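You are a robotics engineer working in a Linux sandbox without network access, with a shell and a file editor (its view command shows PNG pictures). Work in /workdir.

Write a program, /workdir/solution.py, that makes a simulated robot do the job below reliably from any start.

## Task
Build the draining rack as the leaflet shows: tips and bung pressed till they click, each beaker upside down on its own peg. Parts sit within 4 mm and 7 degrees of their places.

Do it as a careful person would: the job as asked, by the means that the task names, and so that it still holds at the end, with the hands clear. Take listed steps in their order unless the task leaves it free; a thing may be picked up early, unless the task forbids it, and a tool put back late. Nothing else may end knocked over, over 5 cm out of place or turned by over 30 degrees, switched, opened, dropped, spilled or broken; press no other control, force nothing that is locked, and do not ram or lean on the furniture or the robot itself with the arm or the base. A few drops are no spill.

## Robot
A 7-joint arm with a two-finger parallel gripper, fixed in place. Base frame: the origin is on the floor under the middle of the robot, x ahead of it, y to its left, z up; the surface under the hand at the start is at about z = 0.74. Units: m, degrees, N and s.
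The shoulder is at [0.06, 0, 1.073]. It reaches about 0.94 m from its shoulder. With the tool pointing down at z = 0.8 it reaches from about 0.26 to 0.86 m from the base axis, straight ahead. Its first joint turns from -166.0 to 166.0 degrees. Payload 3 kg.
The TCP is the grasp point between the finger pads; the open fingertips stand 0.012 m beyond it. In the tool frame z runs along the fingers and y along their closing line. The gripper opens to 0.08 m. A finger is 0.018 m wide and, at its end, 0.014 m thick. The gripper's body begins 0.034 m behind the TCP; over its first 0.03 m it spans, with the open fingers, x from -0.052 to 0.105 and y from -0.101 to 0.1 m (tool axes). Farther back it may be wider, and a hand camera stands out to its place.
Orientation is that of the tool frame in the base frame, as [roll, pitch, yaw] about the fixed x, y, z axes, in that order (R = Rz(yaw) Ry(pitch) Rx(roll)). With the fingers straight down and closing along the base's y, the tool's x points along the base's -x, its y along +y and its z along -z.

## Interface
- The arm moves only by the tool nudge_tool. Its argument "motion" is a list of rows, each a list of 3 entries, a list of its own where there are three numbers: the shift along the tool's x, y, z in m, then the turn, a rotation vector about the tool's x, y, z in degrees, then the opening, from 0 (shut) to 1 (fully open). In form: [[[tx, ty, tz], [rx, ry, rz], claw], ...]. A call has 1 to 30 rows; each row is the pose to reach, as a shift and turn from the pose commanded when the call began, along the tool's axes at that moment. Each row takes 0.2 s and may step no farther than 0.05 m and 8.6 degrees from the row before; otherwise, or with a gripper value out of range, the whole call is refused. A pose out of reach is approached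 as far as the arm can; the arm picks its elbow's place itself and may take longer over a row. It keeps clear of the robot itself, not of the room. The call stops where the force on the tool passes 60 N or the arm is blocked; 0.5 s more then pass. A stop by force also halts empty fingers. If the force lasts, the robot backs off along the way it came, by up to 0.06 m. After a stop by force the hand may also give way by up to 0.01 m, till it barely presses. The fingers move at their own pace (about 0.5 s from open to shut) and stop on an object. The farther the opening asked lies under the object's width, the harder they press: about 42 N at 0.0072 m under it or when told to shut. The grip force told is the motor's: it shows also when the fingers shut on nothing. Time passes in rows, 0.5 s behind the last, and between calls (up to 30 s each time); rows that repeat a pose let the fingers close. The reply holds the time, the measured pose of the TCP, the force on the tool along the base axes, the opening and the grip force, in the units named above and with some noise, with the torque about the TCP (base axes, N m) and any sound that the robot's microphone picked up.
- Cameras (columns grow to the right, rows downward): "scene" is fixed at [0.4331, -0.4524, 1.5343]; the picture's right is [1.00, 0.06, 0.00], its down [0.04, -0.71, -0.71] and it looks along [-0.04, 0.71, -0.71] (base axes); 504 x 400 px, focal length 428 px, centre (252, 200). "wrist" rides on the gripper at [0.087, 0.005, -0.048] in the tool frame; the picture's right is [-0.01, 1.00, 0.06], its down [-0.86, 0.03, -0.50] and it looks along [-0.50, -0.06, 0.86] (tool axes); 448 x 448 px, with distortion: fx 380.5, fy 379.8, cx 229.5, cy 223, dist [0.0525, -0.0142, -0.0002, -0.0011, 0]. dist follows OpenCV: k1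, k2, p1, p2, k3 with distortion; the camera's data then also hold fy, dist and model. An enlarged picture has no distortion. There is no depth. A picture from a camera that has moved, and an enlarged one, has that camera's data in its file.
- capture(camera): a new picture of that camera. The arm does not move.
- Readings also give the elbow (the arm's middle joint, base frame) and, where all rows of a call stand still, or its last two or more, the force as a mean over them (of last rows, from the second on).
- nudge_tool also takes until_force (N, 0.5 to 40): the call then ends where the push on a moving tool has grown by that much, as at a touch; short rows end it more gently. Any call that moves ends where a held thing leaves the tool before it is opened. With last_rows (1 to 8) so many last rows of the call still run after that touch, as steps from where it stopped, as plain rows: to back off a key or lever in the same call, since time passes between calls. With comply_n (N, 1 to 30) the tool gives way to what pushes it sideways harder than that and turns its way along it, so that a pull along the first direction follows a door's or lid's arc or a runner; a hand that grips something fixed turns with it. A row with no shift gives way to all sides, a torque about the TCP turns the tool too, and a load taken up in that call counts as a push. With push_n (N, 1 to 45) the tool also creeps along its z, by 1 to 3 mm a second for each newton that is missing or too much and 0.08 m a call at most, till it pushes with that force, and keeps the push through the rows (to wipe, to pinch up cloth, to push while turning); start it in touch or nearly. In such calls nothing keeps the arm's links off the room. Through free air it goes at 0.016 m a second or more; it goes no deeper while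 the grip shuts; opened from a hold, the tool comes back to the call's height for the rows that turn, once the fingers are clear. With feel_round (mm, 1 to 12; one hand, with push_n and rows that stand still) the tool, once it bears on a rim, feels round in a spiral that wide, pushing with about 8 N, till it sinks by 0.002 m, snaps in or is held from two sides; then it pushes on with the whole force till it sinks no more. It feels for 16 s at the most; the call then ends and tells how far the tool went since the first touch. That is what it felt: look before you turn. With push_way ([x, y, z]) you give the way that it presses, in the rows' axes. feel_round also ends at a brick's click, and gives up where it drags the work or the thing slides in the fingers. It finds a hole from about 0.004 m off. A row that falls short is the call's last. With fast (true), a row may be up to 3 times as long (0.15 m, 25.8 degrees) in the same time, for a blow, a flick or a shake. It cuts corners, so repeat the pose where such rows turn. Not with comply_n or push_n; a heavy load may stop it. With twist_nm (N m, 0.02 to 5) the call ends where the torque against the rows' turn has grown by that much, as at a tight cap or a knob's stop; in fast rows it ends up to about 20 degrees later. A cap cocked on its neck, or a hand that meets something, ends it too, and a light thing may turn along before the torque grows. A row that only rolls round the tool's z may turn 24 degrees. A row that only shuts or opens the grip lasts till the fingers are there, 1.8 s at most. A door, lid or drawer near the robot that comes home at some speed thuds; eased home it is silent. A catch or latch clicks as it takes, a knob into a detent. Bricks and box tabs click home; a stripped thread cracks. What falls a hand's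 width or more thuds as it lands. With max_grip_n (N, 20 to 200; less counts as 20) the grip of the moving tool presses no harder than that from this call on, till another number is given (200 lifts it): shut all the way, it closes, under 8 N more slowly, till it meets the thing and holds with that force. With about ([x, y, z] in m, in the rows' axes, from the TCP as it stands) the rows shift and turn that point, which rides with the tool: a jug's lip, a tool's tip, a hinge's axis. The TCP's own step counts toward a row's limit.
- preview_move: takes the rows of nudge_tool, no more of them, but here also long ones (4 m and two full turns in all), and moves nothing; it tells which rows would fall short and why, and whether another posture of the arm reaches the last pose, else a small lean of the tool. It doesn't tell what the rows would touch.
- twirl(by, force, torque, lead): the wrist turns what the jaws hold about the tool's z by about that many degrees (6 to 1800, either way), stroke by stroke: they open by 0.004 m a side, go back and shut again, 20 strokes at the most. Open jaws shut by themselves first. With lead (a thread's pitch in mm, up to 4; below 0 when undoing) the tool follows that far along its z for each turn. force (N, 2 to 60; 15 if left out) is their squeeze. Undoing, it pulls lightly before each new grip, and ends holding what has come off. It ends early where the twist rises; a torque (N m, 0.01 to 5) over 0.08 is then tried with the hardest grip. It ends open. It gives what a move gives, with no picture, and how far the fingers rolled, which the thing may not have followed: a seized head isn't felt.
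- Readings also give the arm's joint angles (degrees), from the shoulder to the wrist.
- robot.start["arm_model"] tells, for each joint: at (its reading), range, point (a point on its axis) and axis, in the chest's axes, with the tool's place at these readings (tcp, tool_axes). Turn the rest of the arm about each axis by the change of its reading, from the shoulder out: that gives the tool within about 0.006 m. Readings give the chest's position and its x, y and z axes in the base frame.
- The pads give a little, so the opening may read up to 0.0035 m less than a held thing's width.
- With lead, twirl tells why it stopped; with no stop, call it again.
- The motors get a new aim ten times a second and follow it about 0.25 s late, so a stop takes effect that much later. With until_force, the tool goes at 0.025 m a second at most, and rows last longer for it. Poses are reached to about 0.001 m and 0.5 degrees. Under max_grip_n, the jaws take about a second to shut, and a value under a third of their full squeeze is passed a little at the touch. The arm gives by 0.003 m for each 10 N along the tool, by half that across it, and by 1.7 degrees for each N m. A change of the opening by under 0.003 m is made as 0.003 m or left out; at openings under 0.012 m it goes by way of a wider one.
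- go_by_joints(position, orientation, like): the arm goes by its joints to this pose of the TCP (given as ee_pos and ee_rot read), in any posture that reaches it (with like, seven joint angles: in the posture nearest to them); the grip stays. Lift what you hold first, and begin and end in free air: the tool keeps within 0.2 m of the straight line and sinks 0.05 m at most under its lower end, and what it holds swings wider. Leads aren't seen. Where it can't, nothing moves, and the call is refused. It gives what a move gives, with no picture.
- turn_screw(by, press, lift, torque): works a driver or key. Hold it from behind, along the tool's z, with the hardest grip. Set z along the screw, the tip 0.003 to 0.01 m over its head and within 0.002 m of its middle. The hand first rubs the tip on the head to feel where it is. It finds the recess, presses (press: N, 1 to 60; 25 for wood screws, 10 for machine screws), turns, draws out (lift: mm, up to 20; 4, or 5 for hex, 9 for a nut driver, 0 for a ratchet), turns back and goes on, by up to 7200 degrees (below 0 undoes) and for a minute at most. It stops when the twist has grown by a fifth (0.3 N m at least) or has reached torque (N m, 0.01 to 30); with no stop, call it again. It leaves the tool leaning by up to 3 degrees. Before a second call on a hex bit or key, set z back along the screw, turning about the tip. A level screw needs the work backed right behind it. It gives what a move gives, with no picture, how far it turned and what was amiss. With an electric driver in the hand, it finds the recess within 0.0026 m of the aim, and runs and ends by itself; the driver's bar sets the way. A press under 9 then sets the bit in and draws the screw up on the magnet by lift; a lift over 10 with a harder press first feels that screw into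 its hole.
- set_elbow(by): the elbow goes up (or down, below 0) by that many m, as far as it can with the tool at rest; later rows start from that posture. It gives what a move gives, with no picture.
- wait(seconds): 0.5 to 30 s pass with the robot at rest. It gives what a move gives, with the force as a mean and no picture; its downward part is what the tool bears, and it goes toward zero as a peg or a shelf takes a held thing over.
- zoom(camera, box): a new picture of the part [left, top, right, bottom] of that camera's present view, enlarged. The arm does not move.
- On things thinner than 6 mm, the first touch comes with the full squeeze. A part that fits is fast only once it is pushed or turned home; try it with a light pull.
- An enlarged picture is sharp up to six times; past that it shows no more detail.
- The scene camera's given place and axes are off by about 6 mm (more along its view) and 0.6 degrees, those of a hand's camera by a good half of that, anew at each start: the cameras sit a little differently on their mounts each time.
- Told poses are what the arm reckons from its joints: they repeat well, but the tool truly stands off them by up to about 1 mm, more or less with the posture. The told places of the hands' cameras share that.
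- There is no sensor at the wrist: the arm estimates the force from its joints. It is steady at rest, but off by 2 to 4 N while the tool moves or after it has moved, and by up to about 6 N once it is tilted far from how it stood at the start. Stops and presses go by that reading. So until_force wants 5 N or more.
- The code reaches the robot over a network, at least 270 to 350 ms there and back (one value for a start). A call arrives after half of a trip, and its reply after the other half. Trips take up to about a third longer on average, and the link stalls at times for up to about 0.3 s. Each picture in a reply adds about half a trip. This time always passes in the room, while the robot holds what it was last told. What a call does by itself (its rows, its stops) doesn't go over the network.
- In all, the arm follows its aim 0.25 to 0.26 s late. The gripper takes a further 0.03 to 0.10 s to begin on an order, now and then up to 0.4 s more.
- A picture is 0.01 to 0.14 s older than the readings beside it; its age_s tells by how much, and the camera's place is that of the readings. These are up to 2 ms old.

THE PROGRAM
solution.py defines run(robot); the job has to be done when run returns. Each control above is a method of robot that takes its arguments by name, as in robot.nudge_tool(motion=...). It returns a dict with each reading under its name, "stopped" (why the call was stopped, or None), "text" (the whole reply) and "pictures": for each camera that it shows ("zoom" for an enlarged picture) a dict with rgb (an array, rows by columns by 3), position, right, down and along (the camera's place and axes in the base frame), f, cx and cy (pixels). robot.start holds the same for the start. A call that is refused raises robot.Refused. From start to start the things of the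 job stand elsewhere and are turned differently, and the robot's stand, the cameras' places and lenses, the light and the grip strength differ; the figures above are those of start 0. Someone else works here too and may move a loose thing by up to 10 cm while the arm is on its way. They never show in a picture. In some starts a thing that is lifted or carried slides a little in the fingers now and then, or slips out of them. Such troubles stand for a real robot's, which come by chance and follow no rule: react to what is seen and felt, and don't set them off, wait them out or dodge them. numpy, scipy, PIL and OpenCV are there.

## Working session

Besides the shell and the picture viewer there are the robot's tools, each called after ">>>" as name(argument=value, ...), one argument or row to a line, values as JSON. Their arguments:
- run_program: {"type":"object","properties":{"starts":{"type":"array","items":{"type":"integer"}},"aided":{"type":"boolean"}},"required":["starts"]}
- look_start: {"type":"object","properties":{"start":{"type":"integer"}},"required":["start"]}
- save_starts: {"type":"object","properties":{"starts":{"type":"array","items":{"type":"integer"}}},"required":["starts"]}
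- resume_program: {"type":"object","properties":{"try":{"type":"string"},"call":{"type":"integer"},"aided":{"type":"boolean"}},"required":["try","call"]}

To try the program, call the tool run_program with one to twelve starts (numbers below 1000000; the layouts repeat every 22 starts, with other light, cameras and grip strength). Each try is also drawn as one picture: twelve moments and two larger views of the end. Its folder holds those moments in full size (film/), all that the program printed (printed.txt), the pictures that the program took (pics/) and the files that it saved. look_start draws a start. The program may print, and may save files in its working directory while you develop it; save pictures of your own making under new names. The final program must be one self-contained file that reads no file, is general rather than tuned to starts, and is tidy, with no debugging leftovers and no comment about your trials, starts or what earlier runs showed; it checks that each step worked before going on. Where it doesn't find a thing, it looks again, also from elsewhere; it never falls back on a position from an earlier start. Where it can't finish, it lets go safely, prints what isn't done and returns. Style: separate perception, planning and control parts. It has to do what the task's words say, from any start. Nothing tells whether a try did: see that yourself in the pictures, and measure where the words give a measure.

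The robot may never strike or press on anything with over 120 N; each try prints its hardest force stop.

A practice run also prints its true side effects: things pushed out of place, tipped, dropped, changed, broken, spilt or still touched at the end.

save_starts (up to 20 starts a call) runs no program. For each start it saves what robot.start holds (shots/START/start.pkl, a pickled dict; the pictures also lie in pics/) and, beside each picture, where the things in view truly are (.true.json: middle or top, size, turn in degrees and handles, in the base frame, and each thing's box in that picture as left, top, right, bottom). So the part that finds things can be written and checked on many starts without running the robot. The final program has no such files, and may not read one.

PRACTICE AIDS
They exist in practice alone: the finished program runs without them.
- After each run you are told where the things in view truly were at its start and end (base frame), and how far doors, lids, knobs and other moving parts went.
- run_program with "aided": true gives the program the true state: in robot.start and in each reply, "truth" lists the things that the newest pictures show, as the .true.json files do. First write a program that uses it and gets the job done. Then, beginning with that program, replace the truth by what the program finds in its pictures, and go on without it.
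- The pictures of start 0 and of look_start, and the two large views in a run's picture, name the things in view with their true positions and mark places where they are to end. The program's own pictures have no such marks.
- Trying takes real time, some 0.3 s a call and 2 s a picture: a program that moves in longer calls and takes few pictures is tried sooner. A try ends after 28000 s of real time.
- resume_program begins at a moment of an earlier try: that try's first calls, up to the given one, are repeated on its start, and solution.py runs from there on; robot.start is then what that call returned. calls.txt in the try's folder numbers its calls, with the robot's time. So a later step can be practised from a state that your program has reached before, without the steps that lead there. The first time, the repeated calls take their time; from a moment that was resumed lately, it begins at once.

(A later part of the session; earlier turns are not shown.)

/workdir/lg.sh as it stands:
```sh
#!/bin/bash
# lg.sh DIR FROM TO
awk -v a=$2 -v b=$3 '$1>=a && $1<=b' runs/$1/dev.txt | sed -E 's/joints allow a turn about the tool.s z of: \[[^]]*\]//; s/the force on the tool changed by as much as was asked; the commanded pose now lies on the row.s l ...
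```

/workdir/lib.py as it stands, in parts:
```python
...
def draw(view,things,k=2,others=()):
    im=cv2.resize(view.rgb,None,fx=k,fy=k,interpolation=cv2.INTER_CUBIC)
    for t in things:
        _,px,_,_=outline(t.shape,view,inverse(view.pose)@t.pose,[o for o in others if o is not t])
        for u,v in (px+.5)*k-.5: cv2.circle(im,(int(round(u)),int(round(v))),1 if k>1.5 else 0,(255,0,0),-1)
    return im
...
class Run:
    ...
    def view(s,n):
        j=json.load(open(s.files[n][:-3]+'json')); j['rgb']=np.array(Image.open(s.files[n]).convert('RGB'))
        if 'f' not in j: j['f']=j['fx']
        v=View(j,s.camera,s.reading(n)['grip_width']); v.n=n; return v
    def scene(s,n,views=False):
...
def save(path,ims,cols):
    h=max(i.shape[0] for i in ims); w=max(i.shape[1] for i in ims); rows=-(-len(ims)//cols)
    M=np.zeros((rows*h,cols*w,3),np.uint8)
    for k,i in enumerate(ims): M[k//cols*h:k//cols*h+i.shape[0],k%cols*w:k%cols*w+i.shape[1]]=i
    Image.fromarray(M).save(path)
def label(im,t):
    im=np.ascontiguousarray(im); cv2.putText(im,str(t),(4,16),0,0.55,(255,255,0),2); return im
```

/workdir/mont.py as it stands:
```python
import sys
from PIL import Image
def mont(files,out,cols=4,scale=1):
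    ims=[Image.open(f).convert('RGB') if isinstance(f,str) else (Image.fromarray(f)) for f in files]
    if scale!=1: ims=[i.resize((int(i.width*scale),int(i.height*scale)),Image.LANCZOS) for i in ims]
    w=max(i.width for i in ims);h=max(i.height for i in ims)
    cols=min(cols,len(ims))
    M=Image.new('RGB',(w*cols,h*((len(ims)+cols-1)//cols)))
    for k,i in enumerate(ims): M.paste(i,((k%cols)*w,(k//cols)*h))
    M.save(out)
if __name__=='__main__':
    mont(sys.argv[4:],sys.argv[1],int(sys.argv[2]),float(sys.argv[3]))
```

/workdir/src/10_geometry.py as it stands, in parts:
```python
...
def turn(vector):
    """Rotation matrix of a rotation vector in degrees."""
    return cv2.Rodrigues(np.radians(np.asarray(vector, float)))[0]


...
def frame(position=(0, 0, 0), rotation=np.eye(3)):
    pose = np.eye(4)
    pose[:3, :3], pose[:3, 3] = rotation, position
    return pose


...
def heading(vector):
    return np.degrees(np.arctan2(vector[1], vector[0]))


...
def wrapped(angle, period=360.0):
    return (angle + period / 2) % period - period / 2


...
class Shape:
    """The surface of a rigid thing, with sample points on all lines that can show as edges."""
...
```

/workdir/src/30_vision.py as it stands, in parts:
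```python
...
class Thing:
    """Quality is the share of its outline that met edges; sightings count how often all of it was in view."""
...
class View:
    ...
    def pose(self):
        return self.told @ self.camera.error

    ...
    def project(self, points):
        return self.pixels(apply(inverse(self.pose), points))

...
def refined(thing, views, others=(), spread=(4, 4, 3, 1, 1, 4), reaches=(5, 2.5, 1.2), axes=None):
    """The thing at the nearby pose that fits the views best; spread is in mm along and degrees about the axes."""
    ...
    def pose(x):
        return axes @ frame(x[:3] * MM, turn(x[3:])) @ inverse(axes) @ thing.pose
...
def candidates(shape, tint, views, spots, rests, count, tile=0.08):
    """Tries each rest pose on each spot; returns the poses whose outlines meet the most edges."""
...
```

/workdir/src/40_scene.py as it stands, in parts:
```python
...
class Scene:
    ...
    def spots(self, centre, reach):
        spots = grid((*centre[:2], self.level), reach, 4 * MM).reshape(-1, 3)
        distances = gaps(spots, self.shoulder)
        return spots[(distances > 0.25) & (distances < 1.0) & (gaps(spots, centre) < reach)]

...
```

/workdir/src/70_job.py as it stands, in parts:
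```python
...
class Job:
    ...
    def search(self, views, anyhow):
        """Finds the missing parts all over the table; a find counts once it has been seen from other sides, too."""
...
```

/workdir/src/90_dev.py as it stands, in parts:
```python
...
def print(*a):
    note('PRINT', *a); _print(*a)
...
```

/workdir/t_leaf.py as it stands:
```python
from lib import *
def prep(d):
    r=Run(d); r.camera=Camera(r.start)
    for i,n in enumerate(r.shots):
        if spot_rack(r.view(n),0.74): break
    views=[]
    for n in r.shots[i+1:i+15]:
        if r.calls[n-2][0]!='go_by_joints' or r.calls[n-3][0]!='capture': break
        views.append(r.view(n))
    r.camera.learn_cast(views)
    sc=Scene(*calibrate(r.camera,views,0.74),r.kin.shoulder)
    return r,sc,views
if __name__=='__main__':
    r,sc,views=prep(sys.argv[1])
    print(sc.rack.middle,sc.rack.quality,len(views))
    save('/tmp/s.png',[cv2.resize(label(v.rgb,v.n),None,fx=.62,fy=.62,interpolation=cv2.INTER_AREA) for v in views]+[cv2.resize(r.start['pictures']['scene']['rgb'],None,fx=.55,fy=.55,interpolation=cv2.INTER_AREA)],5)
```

View /tmp/s.png

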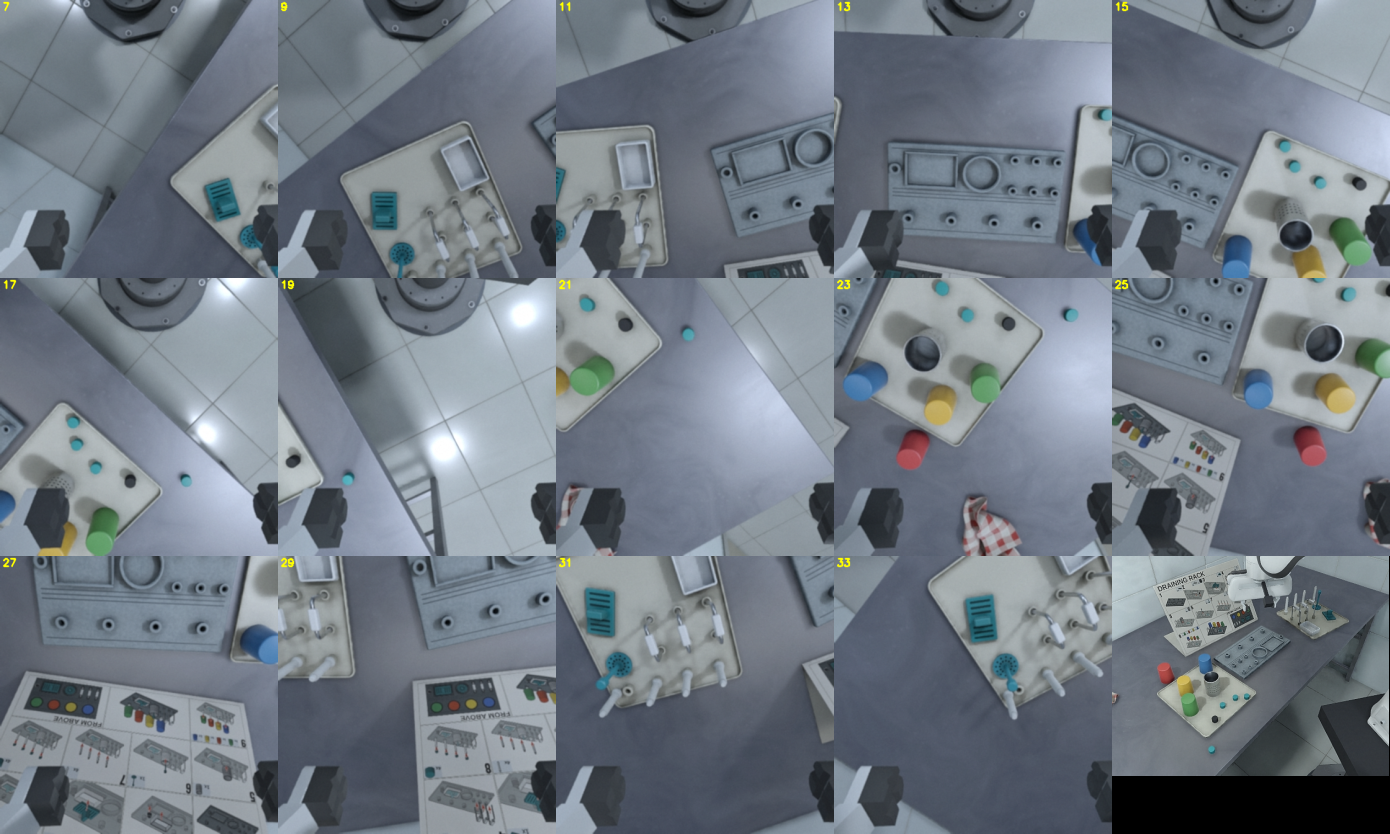

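```bash
cd /workdir && cat > t_leaf2.py <<'E'
from t_leaf import *
ims=[]
for d in sys.argv[1:]:
    r,self,views=prep(d)
    facing = heading(self.shoulder - self.rack.middle)
    rests = [frame(Z * LEAFLET_FOOT, turn(Z * (facing + 90 + yaw)) @ turn(X * LEAFLET_SLOPE)) for yaw in range(-72, 73, 8)]
    panel, sheet = Shape(PANEL), Shape(LEAFLET, spacing=3)
    found = [refined(Thing(panel, pose), views, spread=(4, 4, 1, 0.3, 0.3, 5)) for pose in candidates(panel, "vivid", views, self.spots(self.rack.middle, 0.6), rests, 8)]
    f2=[refined(Thing(sheet, thing.pose), views, spread=(3, 3, 1, 0.5, 0.5, 2), reaches=(8, 4, 2)) for thing in found]
    print(d[-7:],len(views),[('%.2f/%.1f>%.2f'%(a.quality,a.sightings,b.quality)) for a,b in zip(found,f2)],flush=True)
    if found:
        b=max(f2,key=lambda t:t.quality); print('    rel',(b.middle-self.rack.middle)*1000,'facing',wrapped(heading(b.pose[:3,2])-facing),'r',gap(b.pose[:3,3],self.shoulder))
        ims+=[draw(v,found[:4],1.5) for v in views[10:12]]
save('/tmp/s.png',ims[:2],2)
E
python3 t_leaf2.py 014_start34 014_start23 014_start24 014_start28 014_start35
```

```text
start34 14 ['0.14/1.2>0.12', '0.15/1.2>0.11', '0.12/3.6>0.11', '0.12/3.5>0.08', '0.86/2.5>0.75', '0.17/1.0>0.09', '0.16/1.4>0.10', '0.13/1.1>0.10']
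    rel [193.41 140.02 122.02] facing -10.70609386483747 r 0.7412173641992815
start23 14 ['0.90/3.3>0.90', '0.15/3.2>0.10', '0.59/3.2>0.59', '0.57/3.2>0.57', '0.13/3.4>0.08', '0.15/3.3>0.09', '0.12/2.8>0.08', '0.14/3.4>0.08']
    rel [208.16 120.12 117.67] facing -7.704787589315799 r 0.7672181630434473
start24 14 ['0.92/2.7>0.93', '0.13/3.4>0.07', '0.12/4.5>0.10', '0.13/4.7>0.09', '0.12/3.5>0.09', '0.27/3.0>0.24', '0.27/3.0>0.25', '0.13/3.7>0.08']
    rel [307.28 -35.94 119.16] facing -20.20810288371365 r 0.7487376849269984
start28 14 ['0.25/3.3>0.23', '0.24/3.2>0.22', '0.23/3.7>0.18', '0.12/4.1>0.09', '0.91/2.6>0.87', '0.22/3.5>0.23', '0.11/4.2>0.09', '0.13/4.4>0.09']
    rel [141.15 291.35 119.45] facing -3.3055814614727694 r 0.6998843275008144
start35 14 ['0.85/2.3>0.77', '0.18/4.1>0.12', '0.14/4.0>0.11', '0.53/2.3>0.53', '0.13/2.4>0.09', '0.14/2.6>0.09', '0.49/2.2>0.52', '0.11/4.1>0.08']
    rel [282.77 115.01 121.21] facing 1.3460655452714718 r 0.8196717104459439
```

View /tmp/s.png

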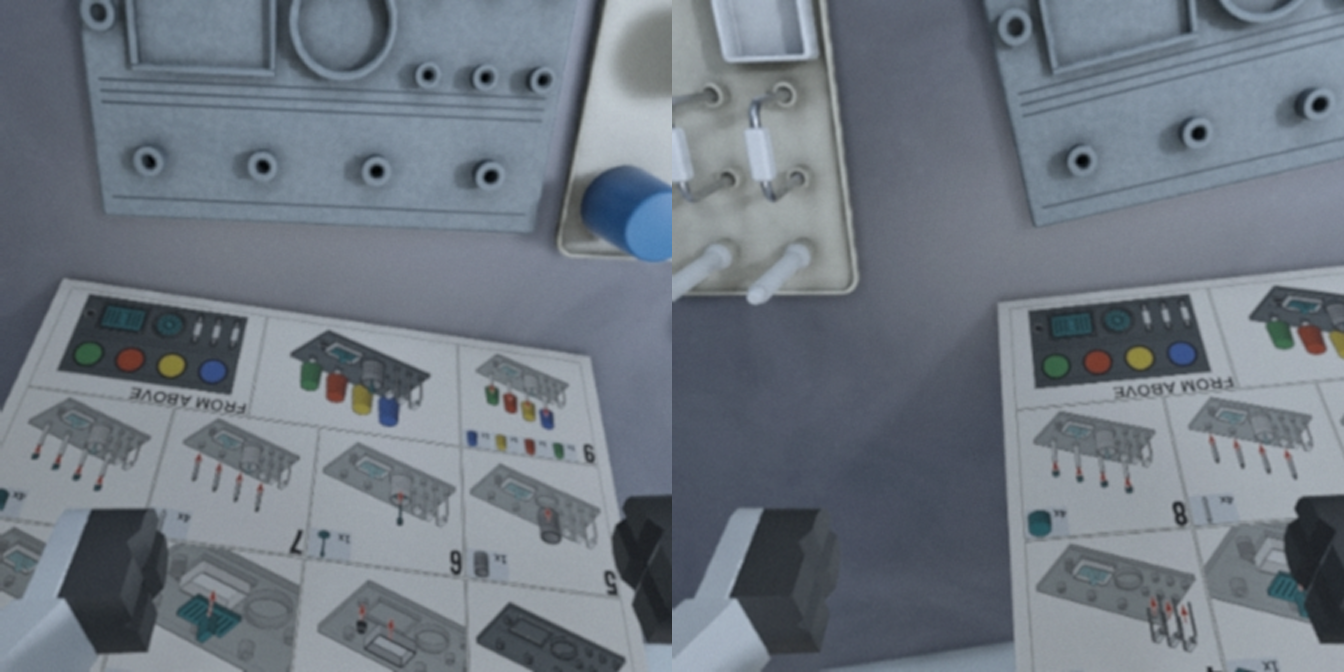

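```bash
cd /workdir && ./lg.sh 014_start28 105 125 | cut -c1-150 | grep -v "hand\|go_by"; grep -h "review" runs/014*/dev.txt | awk '{k=$3; q=$6; s=$8; n[k]++; if(!(k in mn)||q<mn[k])mn[k]=q; if(s>sx[k])sx[k]=s} END{for(k in n)print k,n[k],"min q",mn[k],"max s",sx[k]}'; grep -m3 -A1 "review dish" runs/014_start29/dev.txt; python3 - <<'E'
from lib import *
r=Run('014_start28'); ims=[]
for n in (114,116,123):
    sc=r.scene(n+4); v=r.view(n); im=draw(v,[p for p in sc.loose if p.kind.name=='dish'],1.3)
    for u in (v.project(sc.bumps)*1.3).clip(-99,999): cv2.circle(im,(int(u[0]),int(u[1])),1,(0,0,255),-1)
    ims.append(label(im,n))
r=Run('014_start30')
for n in (359,361,369):
    sc=r.scene(n); v=r.view(n); im=draw(v,[],1.3)
    for u in (v.project(sc.bumps)*1.3).clip(-99,999): cv2.circle(im,(int(u[0]),int(u[1])),1,(0,0,255),-1)
    ims.append(label(im,n))
save('/tmp/s.png',ims,3)
E
```

```text
106 > nudge 10 {'until_force': 6} t239 [543.6 35.6 769.8] F [1.7 -0.2 0.6] w2.0 g30 j3 15 stopped in row 7: TOUCH
107 > nudge 2 t240 [543.6 35.6 769.8] F [0.3 0. 0. ] w12.2 g0 j3 15
108 > nudge 6 t243 [543.2 36. 819.2] F [1.6 1.9 -1.1] w12.2 g0 j3 16
110 > nudge 3 t245 [542.6 35.5 879.4] F [2.4 -0.1 -3. ] w12.2 g0 j3 16
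112 update dish True 2 [-1.2 -0.2 -4.4] [-0.3 -0.8 8. ] q 0.34 z 2.6 tilt 1.2
112 TAKE dish [559.7 66.1 752.6] Seat tilt 1>0 cost 6.9 pitch 10 w 2 real 561
113 > nudge 7 t251 [561.9 3.3 915.9] F [1.1 0.9 0.1] w12.2 g0 j3 -2
115 > nudge 10 t254 [534. 97.7 810. ] F [-1.2 0.6 0.4] w12.2 g0 j3 -7
116 update dish True 2 [1.4 -1.5 -1.1] [0.8 -0.5 0.2] q 0.38 z 1.6 tilt 1.0
117 > nudge 4 t257 [534.8 95.8 784.1] F [-1.1 0.5 1.9] w12.2 g0 j3 -6
118 > nudge 7 {'until_force': 8} t258 [535.8 96. 778.3] F [0.3 0.4 2.1] w12.2 g0 j3 -6 stopped in row 5: TOUCH
118 PRINT Setback at the dish: the arm was stopped: stopped in row 5: TOUCH
119 > nudge 6 t260 [535.2 94.9 818.1] F [-0.4 1.5 -1.3] w12.2 g0 j3 -7
119 TAKE dish [561. 64.5 751.5] Seat tilt 1>0 cost 6.9 pitch 10 w 2 real 572
120 > nudge 10 t264 [562.4 0.6 913.5] F [-0.7 1.3 0.3] w12.2 g0 j3 0
122 > nudge 10 t268 [534.2 95.1 808.2] F [-0.3 -0.3 2.5] w12.2 g0 j3 -6
123 update dish True 2 [1.5 0.4 0.1] [-0.3 -0.1 -0.1] q 0.40 z 1.5 tilt 1.1
124 > nudge 4 t270 [535.7 95.6 784.1] F [-1.1 -0.5 2.1] w12.2 g0 j3 -5
125 > nudge 7 {'until_force': 8} t272 [536.3 95.7 778. ] F [-1.5 0.3 2. ] w12.2 g0 j3 -5 stopped in row 4: TOUCH
125 PRINT Setback at the dish: the arm was stopped: stopped in row 4: TOUCH
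insert 8 min q 0.41 max s 1.61
bung 8 min q 0.61 max s 3.03
dish 8 min q 0.46 max s 2.72
tip 32 min q 0.00 max s 
beaker 32 min q 0.66 max s 3.09
pot 8 min q 0.47 max s 2.63
hoop 24 min q 0.45 max s 2.69
peg 32 min q 0.00 max s 0.06
grate 8 min q 0.60 max s 3.32
543 review dish 0 q 0.46 s 2.72 [0.9 1.9 7.1]
543 review bung 0 q 0.61 s 3.03 [ 0.1 -1.1  0.5]
```

View /tmp/s.png

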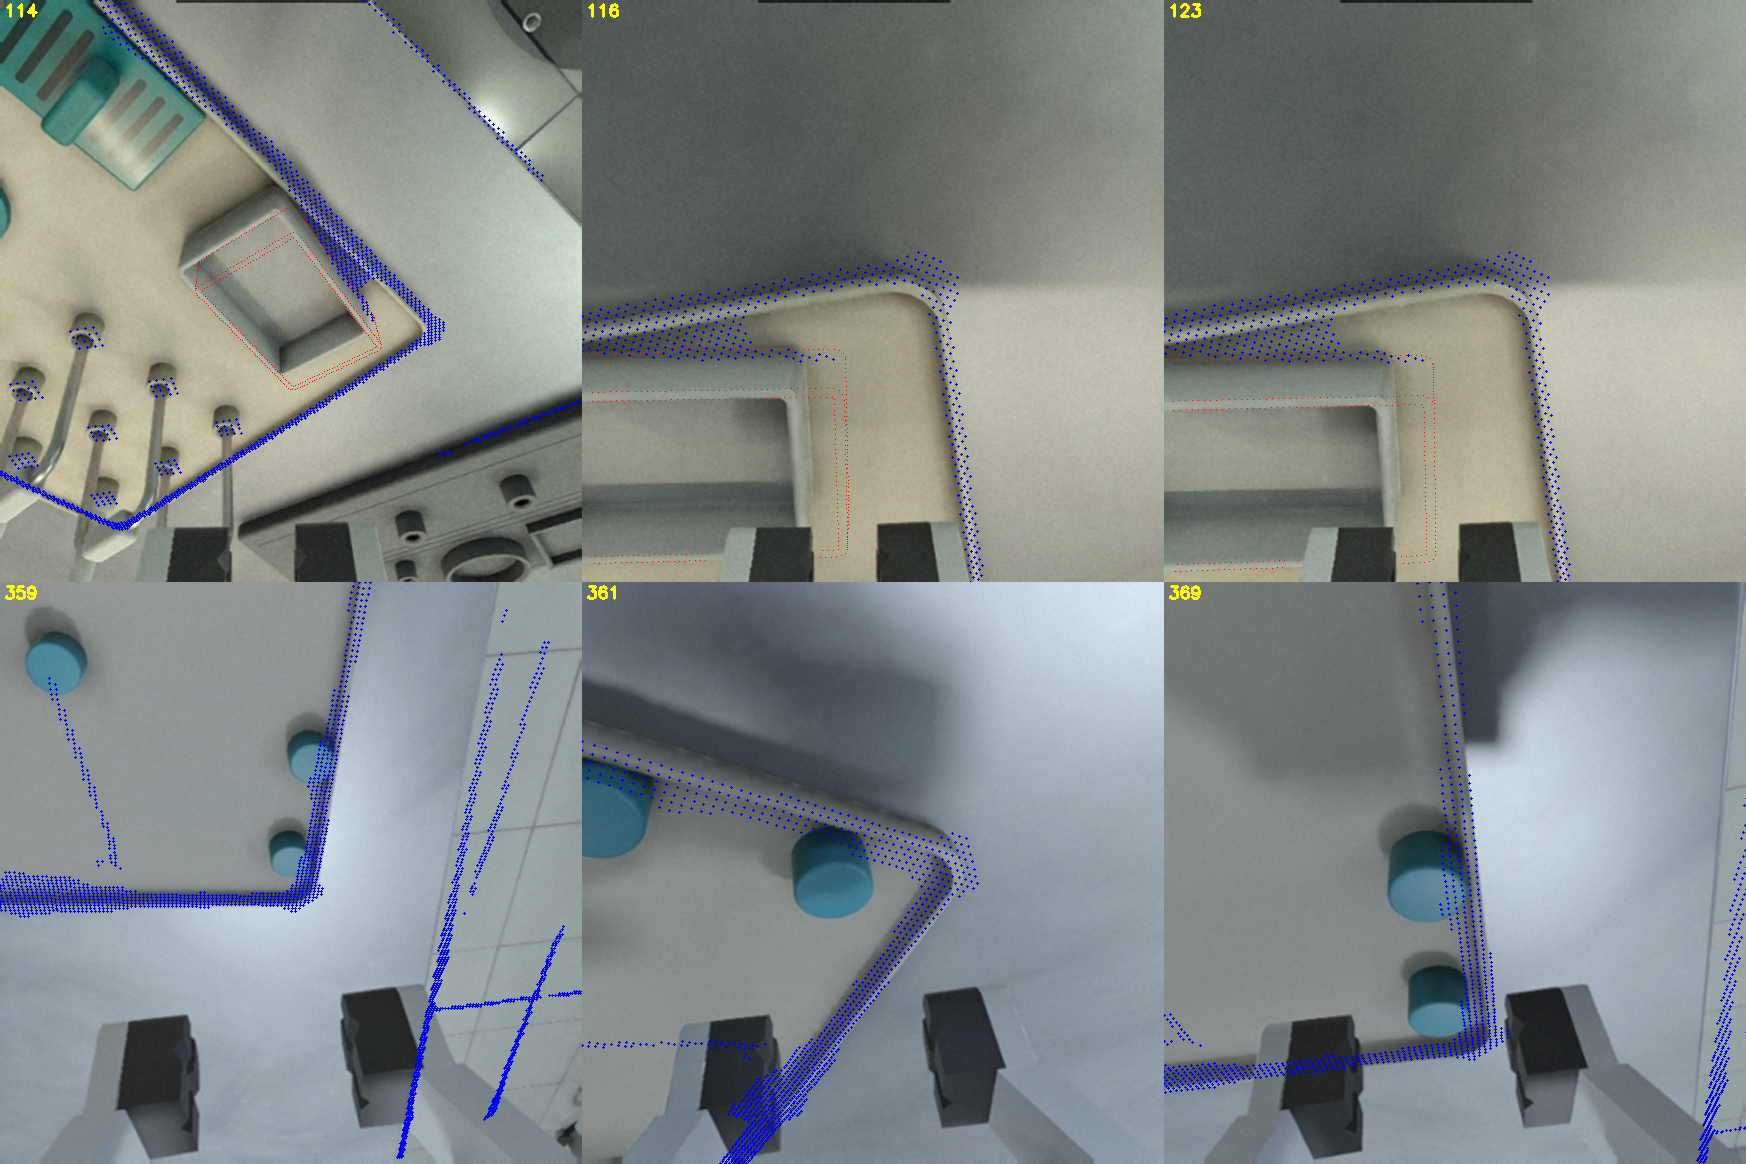

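```bash
cd /workdir && python3 - <<'E'
import re,glob,pickle,numpy as np
from collections import defaultdict
W=defaultdict(list)
nom=dict(dish=(55.8,2.6),bung=(20.9,),grate=(11.6,25),hoop=(12,),pot=(55.6,),insert=(15.7,),peg=(13.2,),tip=(20.1,),beaker=(50,))
for d in sorted(glob.glob('runs/01[34]*')):
    txt=open(d+'/dev.txt').read(); m=re.search(r'scale (\S+)',txt)
    if not m: continue
    s=float(m[1])
    for l in txt.split('\n'):
        if ' TAKE ' in l: kind=l.split()[2]
        if 'max_grip_n' in l:
            w=float(re.search(r' w(\d\S+)',l)[1]); n=min(nom[kind],key=lambda n:abs(n*s-w)); W[kind,n].append(w-n*s)
for k,v in W.items(): v=np.sort(v); print(k,len(v),np.round(v[:3],1),np.round(np.median(v),1),np.round(v[-4:],1))
E
grep -n "PRINT" runs/014_start24/dev.txt | cut -c1-120; n=$(grep "slipped" runs/014_start24/dev.txt | awk '{print $1}'); ./lg.sh 014_start24 $((n-4)) $((n+28)) | cut -c1-160 | grep -v go_by
```

```text
('dish', 55.8) 10 [-0.6 -0.5 -0.5] -0.4 [-0.4 -0.4 -0.3 -0.3]
('beaker', 50) 52 [-2.6 -2.4 -1.9] -1.2 [-1.  -0.9 -0.9 -0.9]
('bung', 20.9) 15 [-1.8 -1.7 -1.5] -1.4 [-1.3 -1.1 -0.9 -0.9]
('grate', 11.6) 12 [-0.8 -0.8 -0.7] -0.5 [-0.4 -0.4 -0.3 -0.3]
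('hoop', 12) 45 [-1.2 -1.1 -1.1] -0.4 [0.1 0.1 0.1 0.1]
('pot', 55.6) 17 [-1.  -0.8 -0.6] -0.1 [0.3 0.3 0.4 0.5]
('insert', 15.7) 15 [-1.4 -1.4 -1.1] -0.9 [-0.4 -0.3  0.2  0.2]
('peg', 13.2) 59 [-0.7 -0.5 -0.5] -0.3 [-0.2 -0.2 -0.2 -0.2]
('tip', 20.1) 60 [-1.6 -1.6 -1.5] -1.3 [-1.  -0.9 -0.8  1.7]
('dish', 2.6) 8 [-0.5 -0.5 -0.5] -0.4 [-0.4 -0.2 -0.2 -0.1]
('grate', 25) 3 [-0.1  0.1  0.5] 0.1 [-0.1  0.1  0.5]
75: 54 PRINT Setback at the dish: the dish is no longer where it was
364:307 PRINT Setback at the peg: the peg has slipped out of the fingers
711:596 PRINT The rack is built.
303 > nudge 10 {'until_force': 8} t632 [746.3 -176.4 816.5] F [-0.5 3.4 -1.3] w22.0 g0 j3 -18
304 update peg True 3 [-0. -0. -0.1] [-0. 0. -2.3] q 0.65 z 4.1 tilt 0.1
305 > nudge 2 {'max_grip_n': 200} t634 [746.1 -176.5 816.6] F [-0.7 3.8 -1.8] w12.8 g49 j3 -18
306 > nudge 5 t636 [746.2 -177.3 846.7] F [-2.5 2.9 -3.2] w7.5 g49 j3 -19
307 PRINT Setback at the peg: the peg has slipped out of the fingers
308 > nudge 2 t638 [746.2 -177.2 846.5] F [-2.4 3. -3.1] w22.4 g0 j3 -19
309 > nudge 6 t640 [746.5 -177. 886.9] F [-0.5 3.1 -3.3] w22.4 g0 j3 -20
309 SEARCH_NEAR [746.2 -177.3 813.6]
310 > nudge 1 t642 [746.7 -176.8 902. ] F [0.2 1.6 -3. ] w22.4 g0 j3 -20
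313 > nudge 7 t648 [716.3 -135.3 969. ] F [1. 2.9 -2.7] w22.4 g0 j3 3
315 > nudge 13 t653 [700.6 -199. 968.8] F [-0.7 1.5 -2.3] w22.4 g0 j3 10
317 > nudge 13 t657 [759.9 -225.6 968.3] F [0.3 2.9 -1.4] w22.4 g0 j3 22
318 rack [0. 0. 0.3] [0. 0. 0.] q 0.00 s 0.00
318 found peg [746.4 -176.5 783.8] score 0.51>0.51 tilt 0 flip 0.00
318 missing [] level 729.9 scale 0.998 [79.8 137.2 -119.8 33.3]
318 TAKE peg [746.4 -176.5 783.8] Seat tilt 0>0 cost 0.0 pitch 0 w 13 real 952
321 > nudge 13 t670 [747.2 -175.7 878.5] F [-0.6 3.8 -1.8] w22.4 g0 j3 12
322 update peg True 2 [-0.4 0.1 0.1] [0.1 0.1 1.2] q 0.63 z 4.5 tilt 0.1
323 > nudge 4 t672 [746.2 -175.7 853.2] F [-0.1 1.7 -2.1] w22.4 g0 j3 12
324 > nudge 10 {'until_force': 8} t675 [746.1 -176.2 817.2] F [-0.9 1.8 -1.3] w22.4 g0 j3 13
325 update peg True 3 [-0. 0.1 0.1] [0. 0. 1.2] q 0.63 z 4.5 tilt 0.1
326 > nudge 2 {'max_grip_n': 200} t677 [746.1 -176.2 817.3] F [-0.9 1.8 -1.5] w12.8 g49 j3 13
327 > nudge 5 t679 [745.8 -175.9 847.1] F [1.1 0.8 -1.8] w12.8 g49 j3 13
328 hand peg w 12.8 | [0.1 -0.7 0.1] [0.3 -0. -0. ] q 0.68 | [-0.2 -0.7 0.5] [0.3 -0.1 -0. ] q 0.69 | [-0.2 -0.8 0.6] [0.4 0.1 -0. ] q 0.70
329 > nudge 13 t684 [536. 180.4 859.8] F [0.6 1.8 -1.6] w12.8 g49 j3 30
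330 hand peg w 12.8 | [-0.1 -0. 0. ] [-0.1 -0.1 -0. ] q 0.73 | [-0.2 -0. 0.2] [-0.1 -0.1 -0. ] q 0.73 | [-0.2 0. -0. ] [-0.1 -0.4 -0. ] q 0.73
330 rack [-0.3 0.1 0.3] [-0. 0. 0.] q 0.82 s 0.47
331 > nudge 2 t686 [535.6 180.7 853.5] F [2.5 1.7 -0.7] w12.8 g49 j3 29
332 > nudge 9 {'until_force': 7} t688 [535.7 180.4 841.8] F [1.3 0.8 -0.6] w12.8 g49 j3 30 stopped in row 6: TOUCH
332 touch [0.6 -0.4 11.7] [0.3 -0.1 -0. ]
333 > nudge 3 t690 [536.2 180.8 841.4] F [-1.9 0.3 12.3] w12.8 g50 j3 30
334 > nudge 3 t691 [536.6 180.7 839.7] F [-2.2 1.4 20.5] w12.8 g49 j3 29
335 > nudge 3 t693 [536.6 180.8 838.2] F [-1.6 1. 24.6] w12.8 g49 j3 29
```

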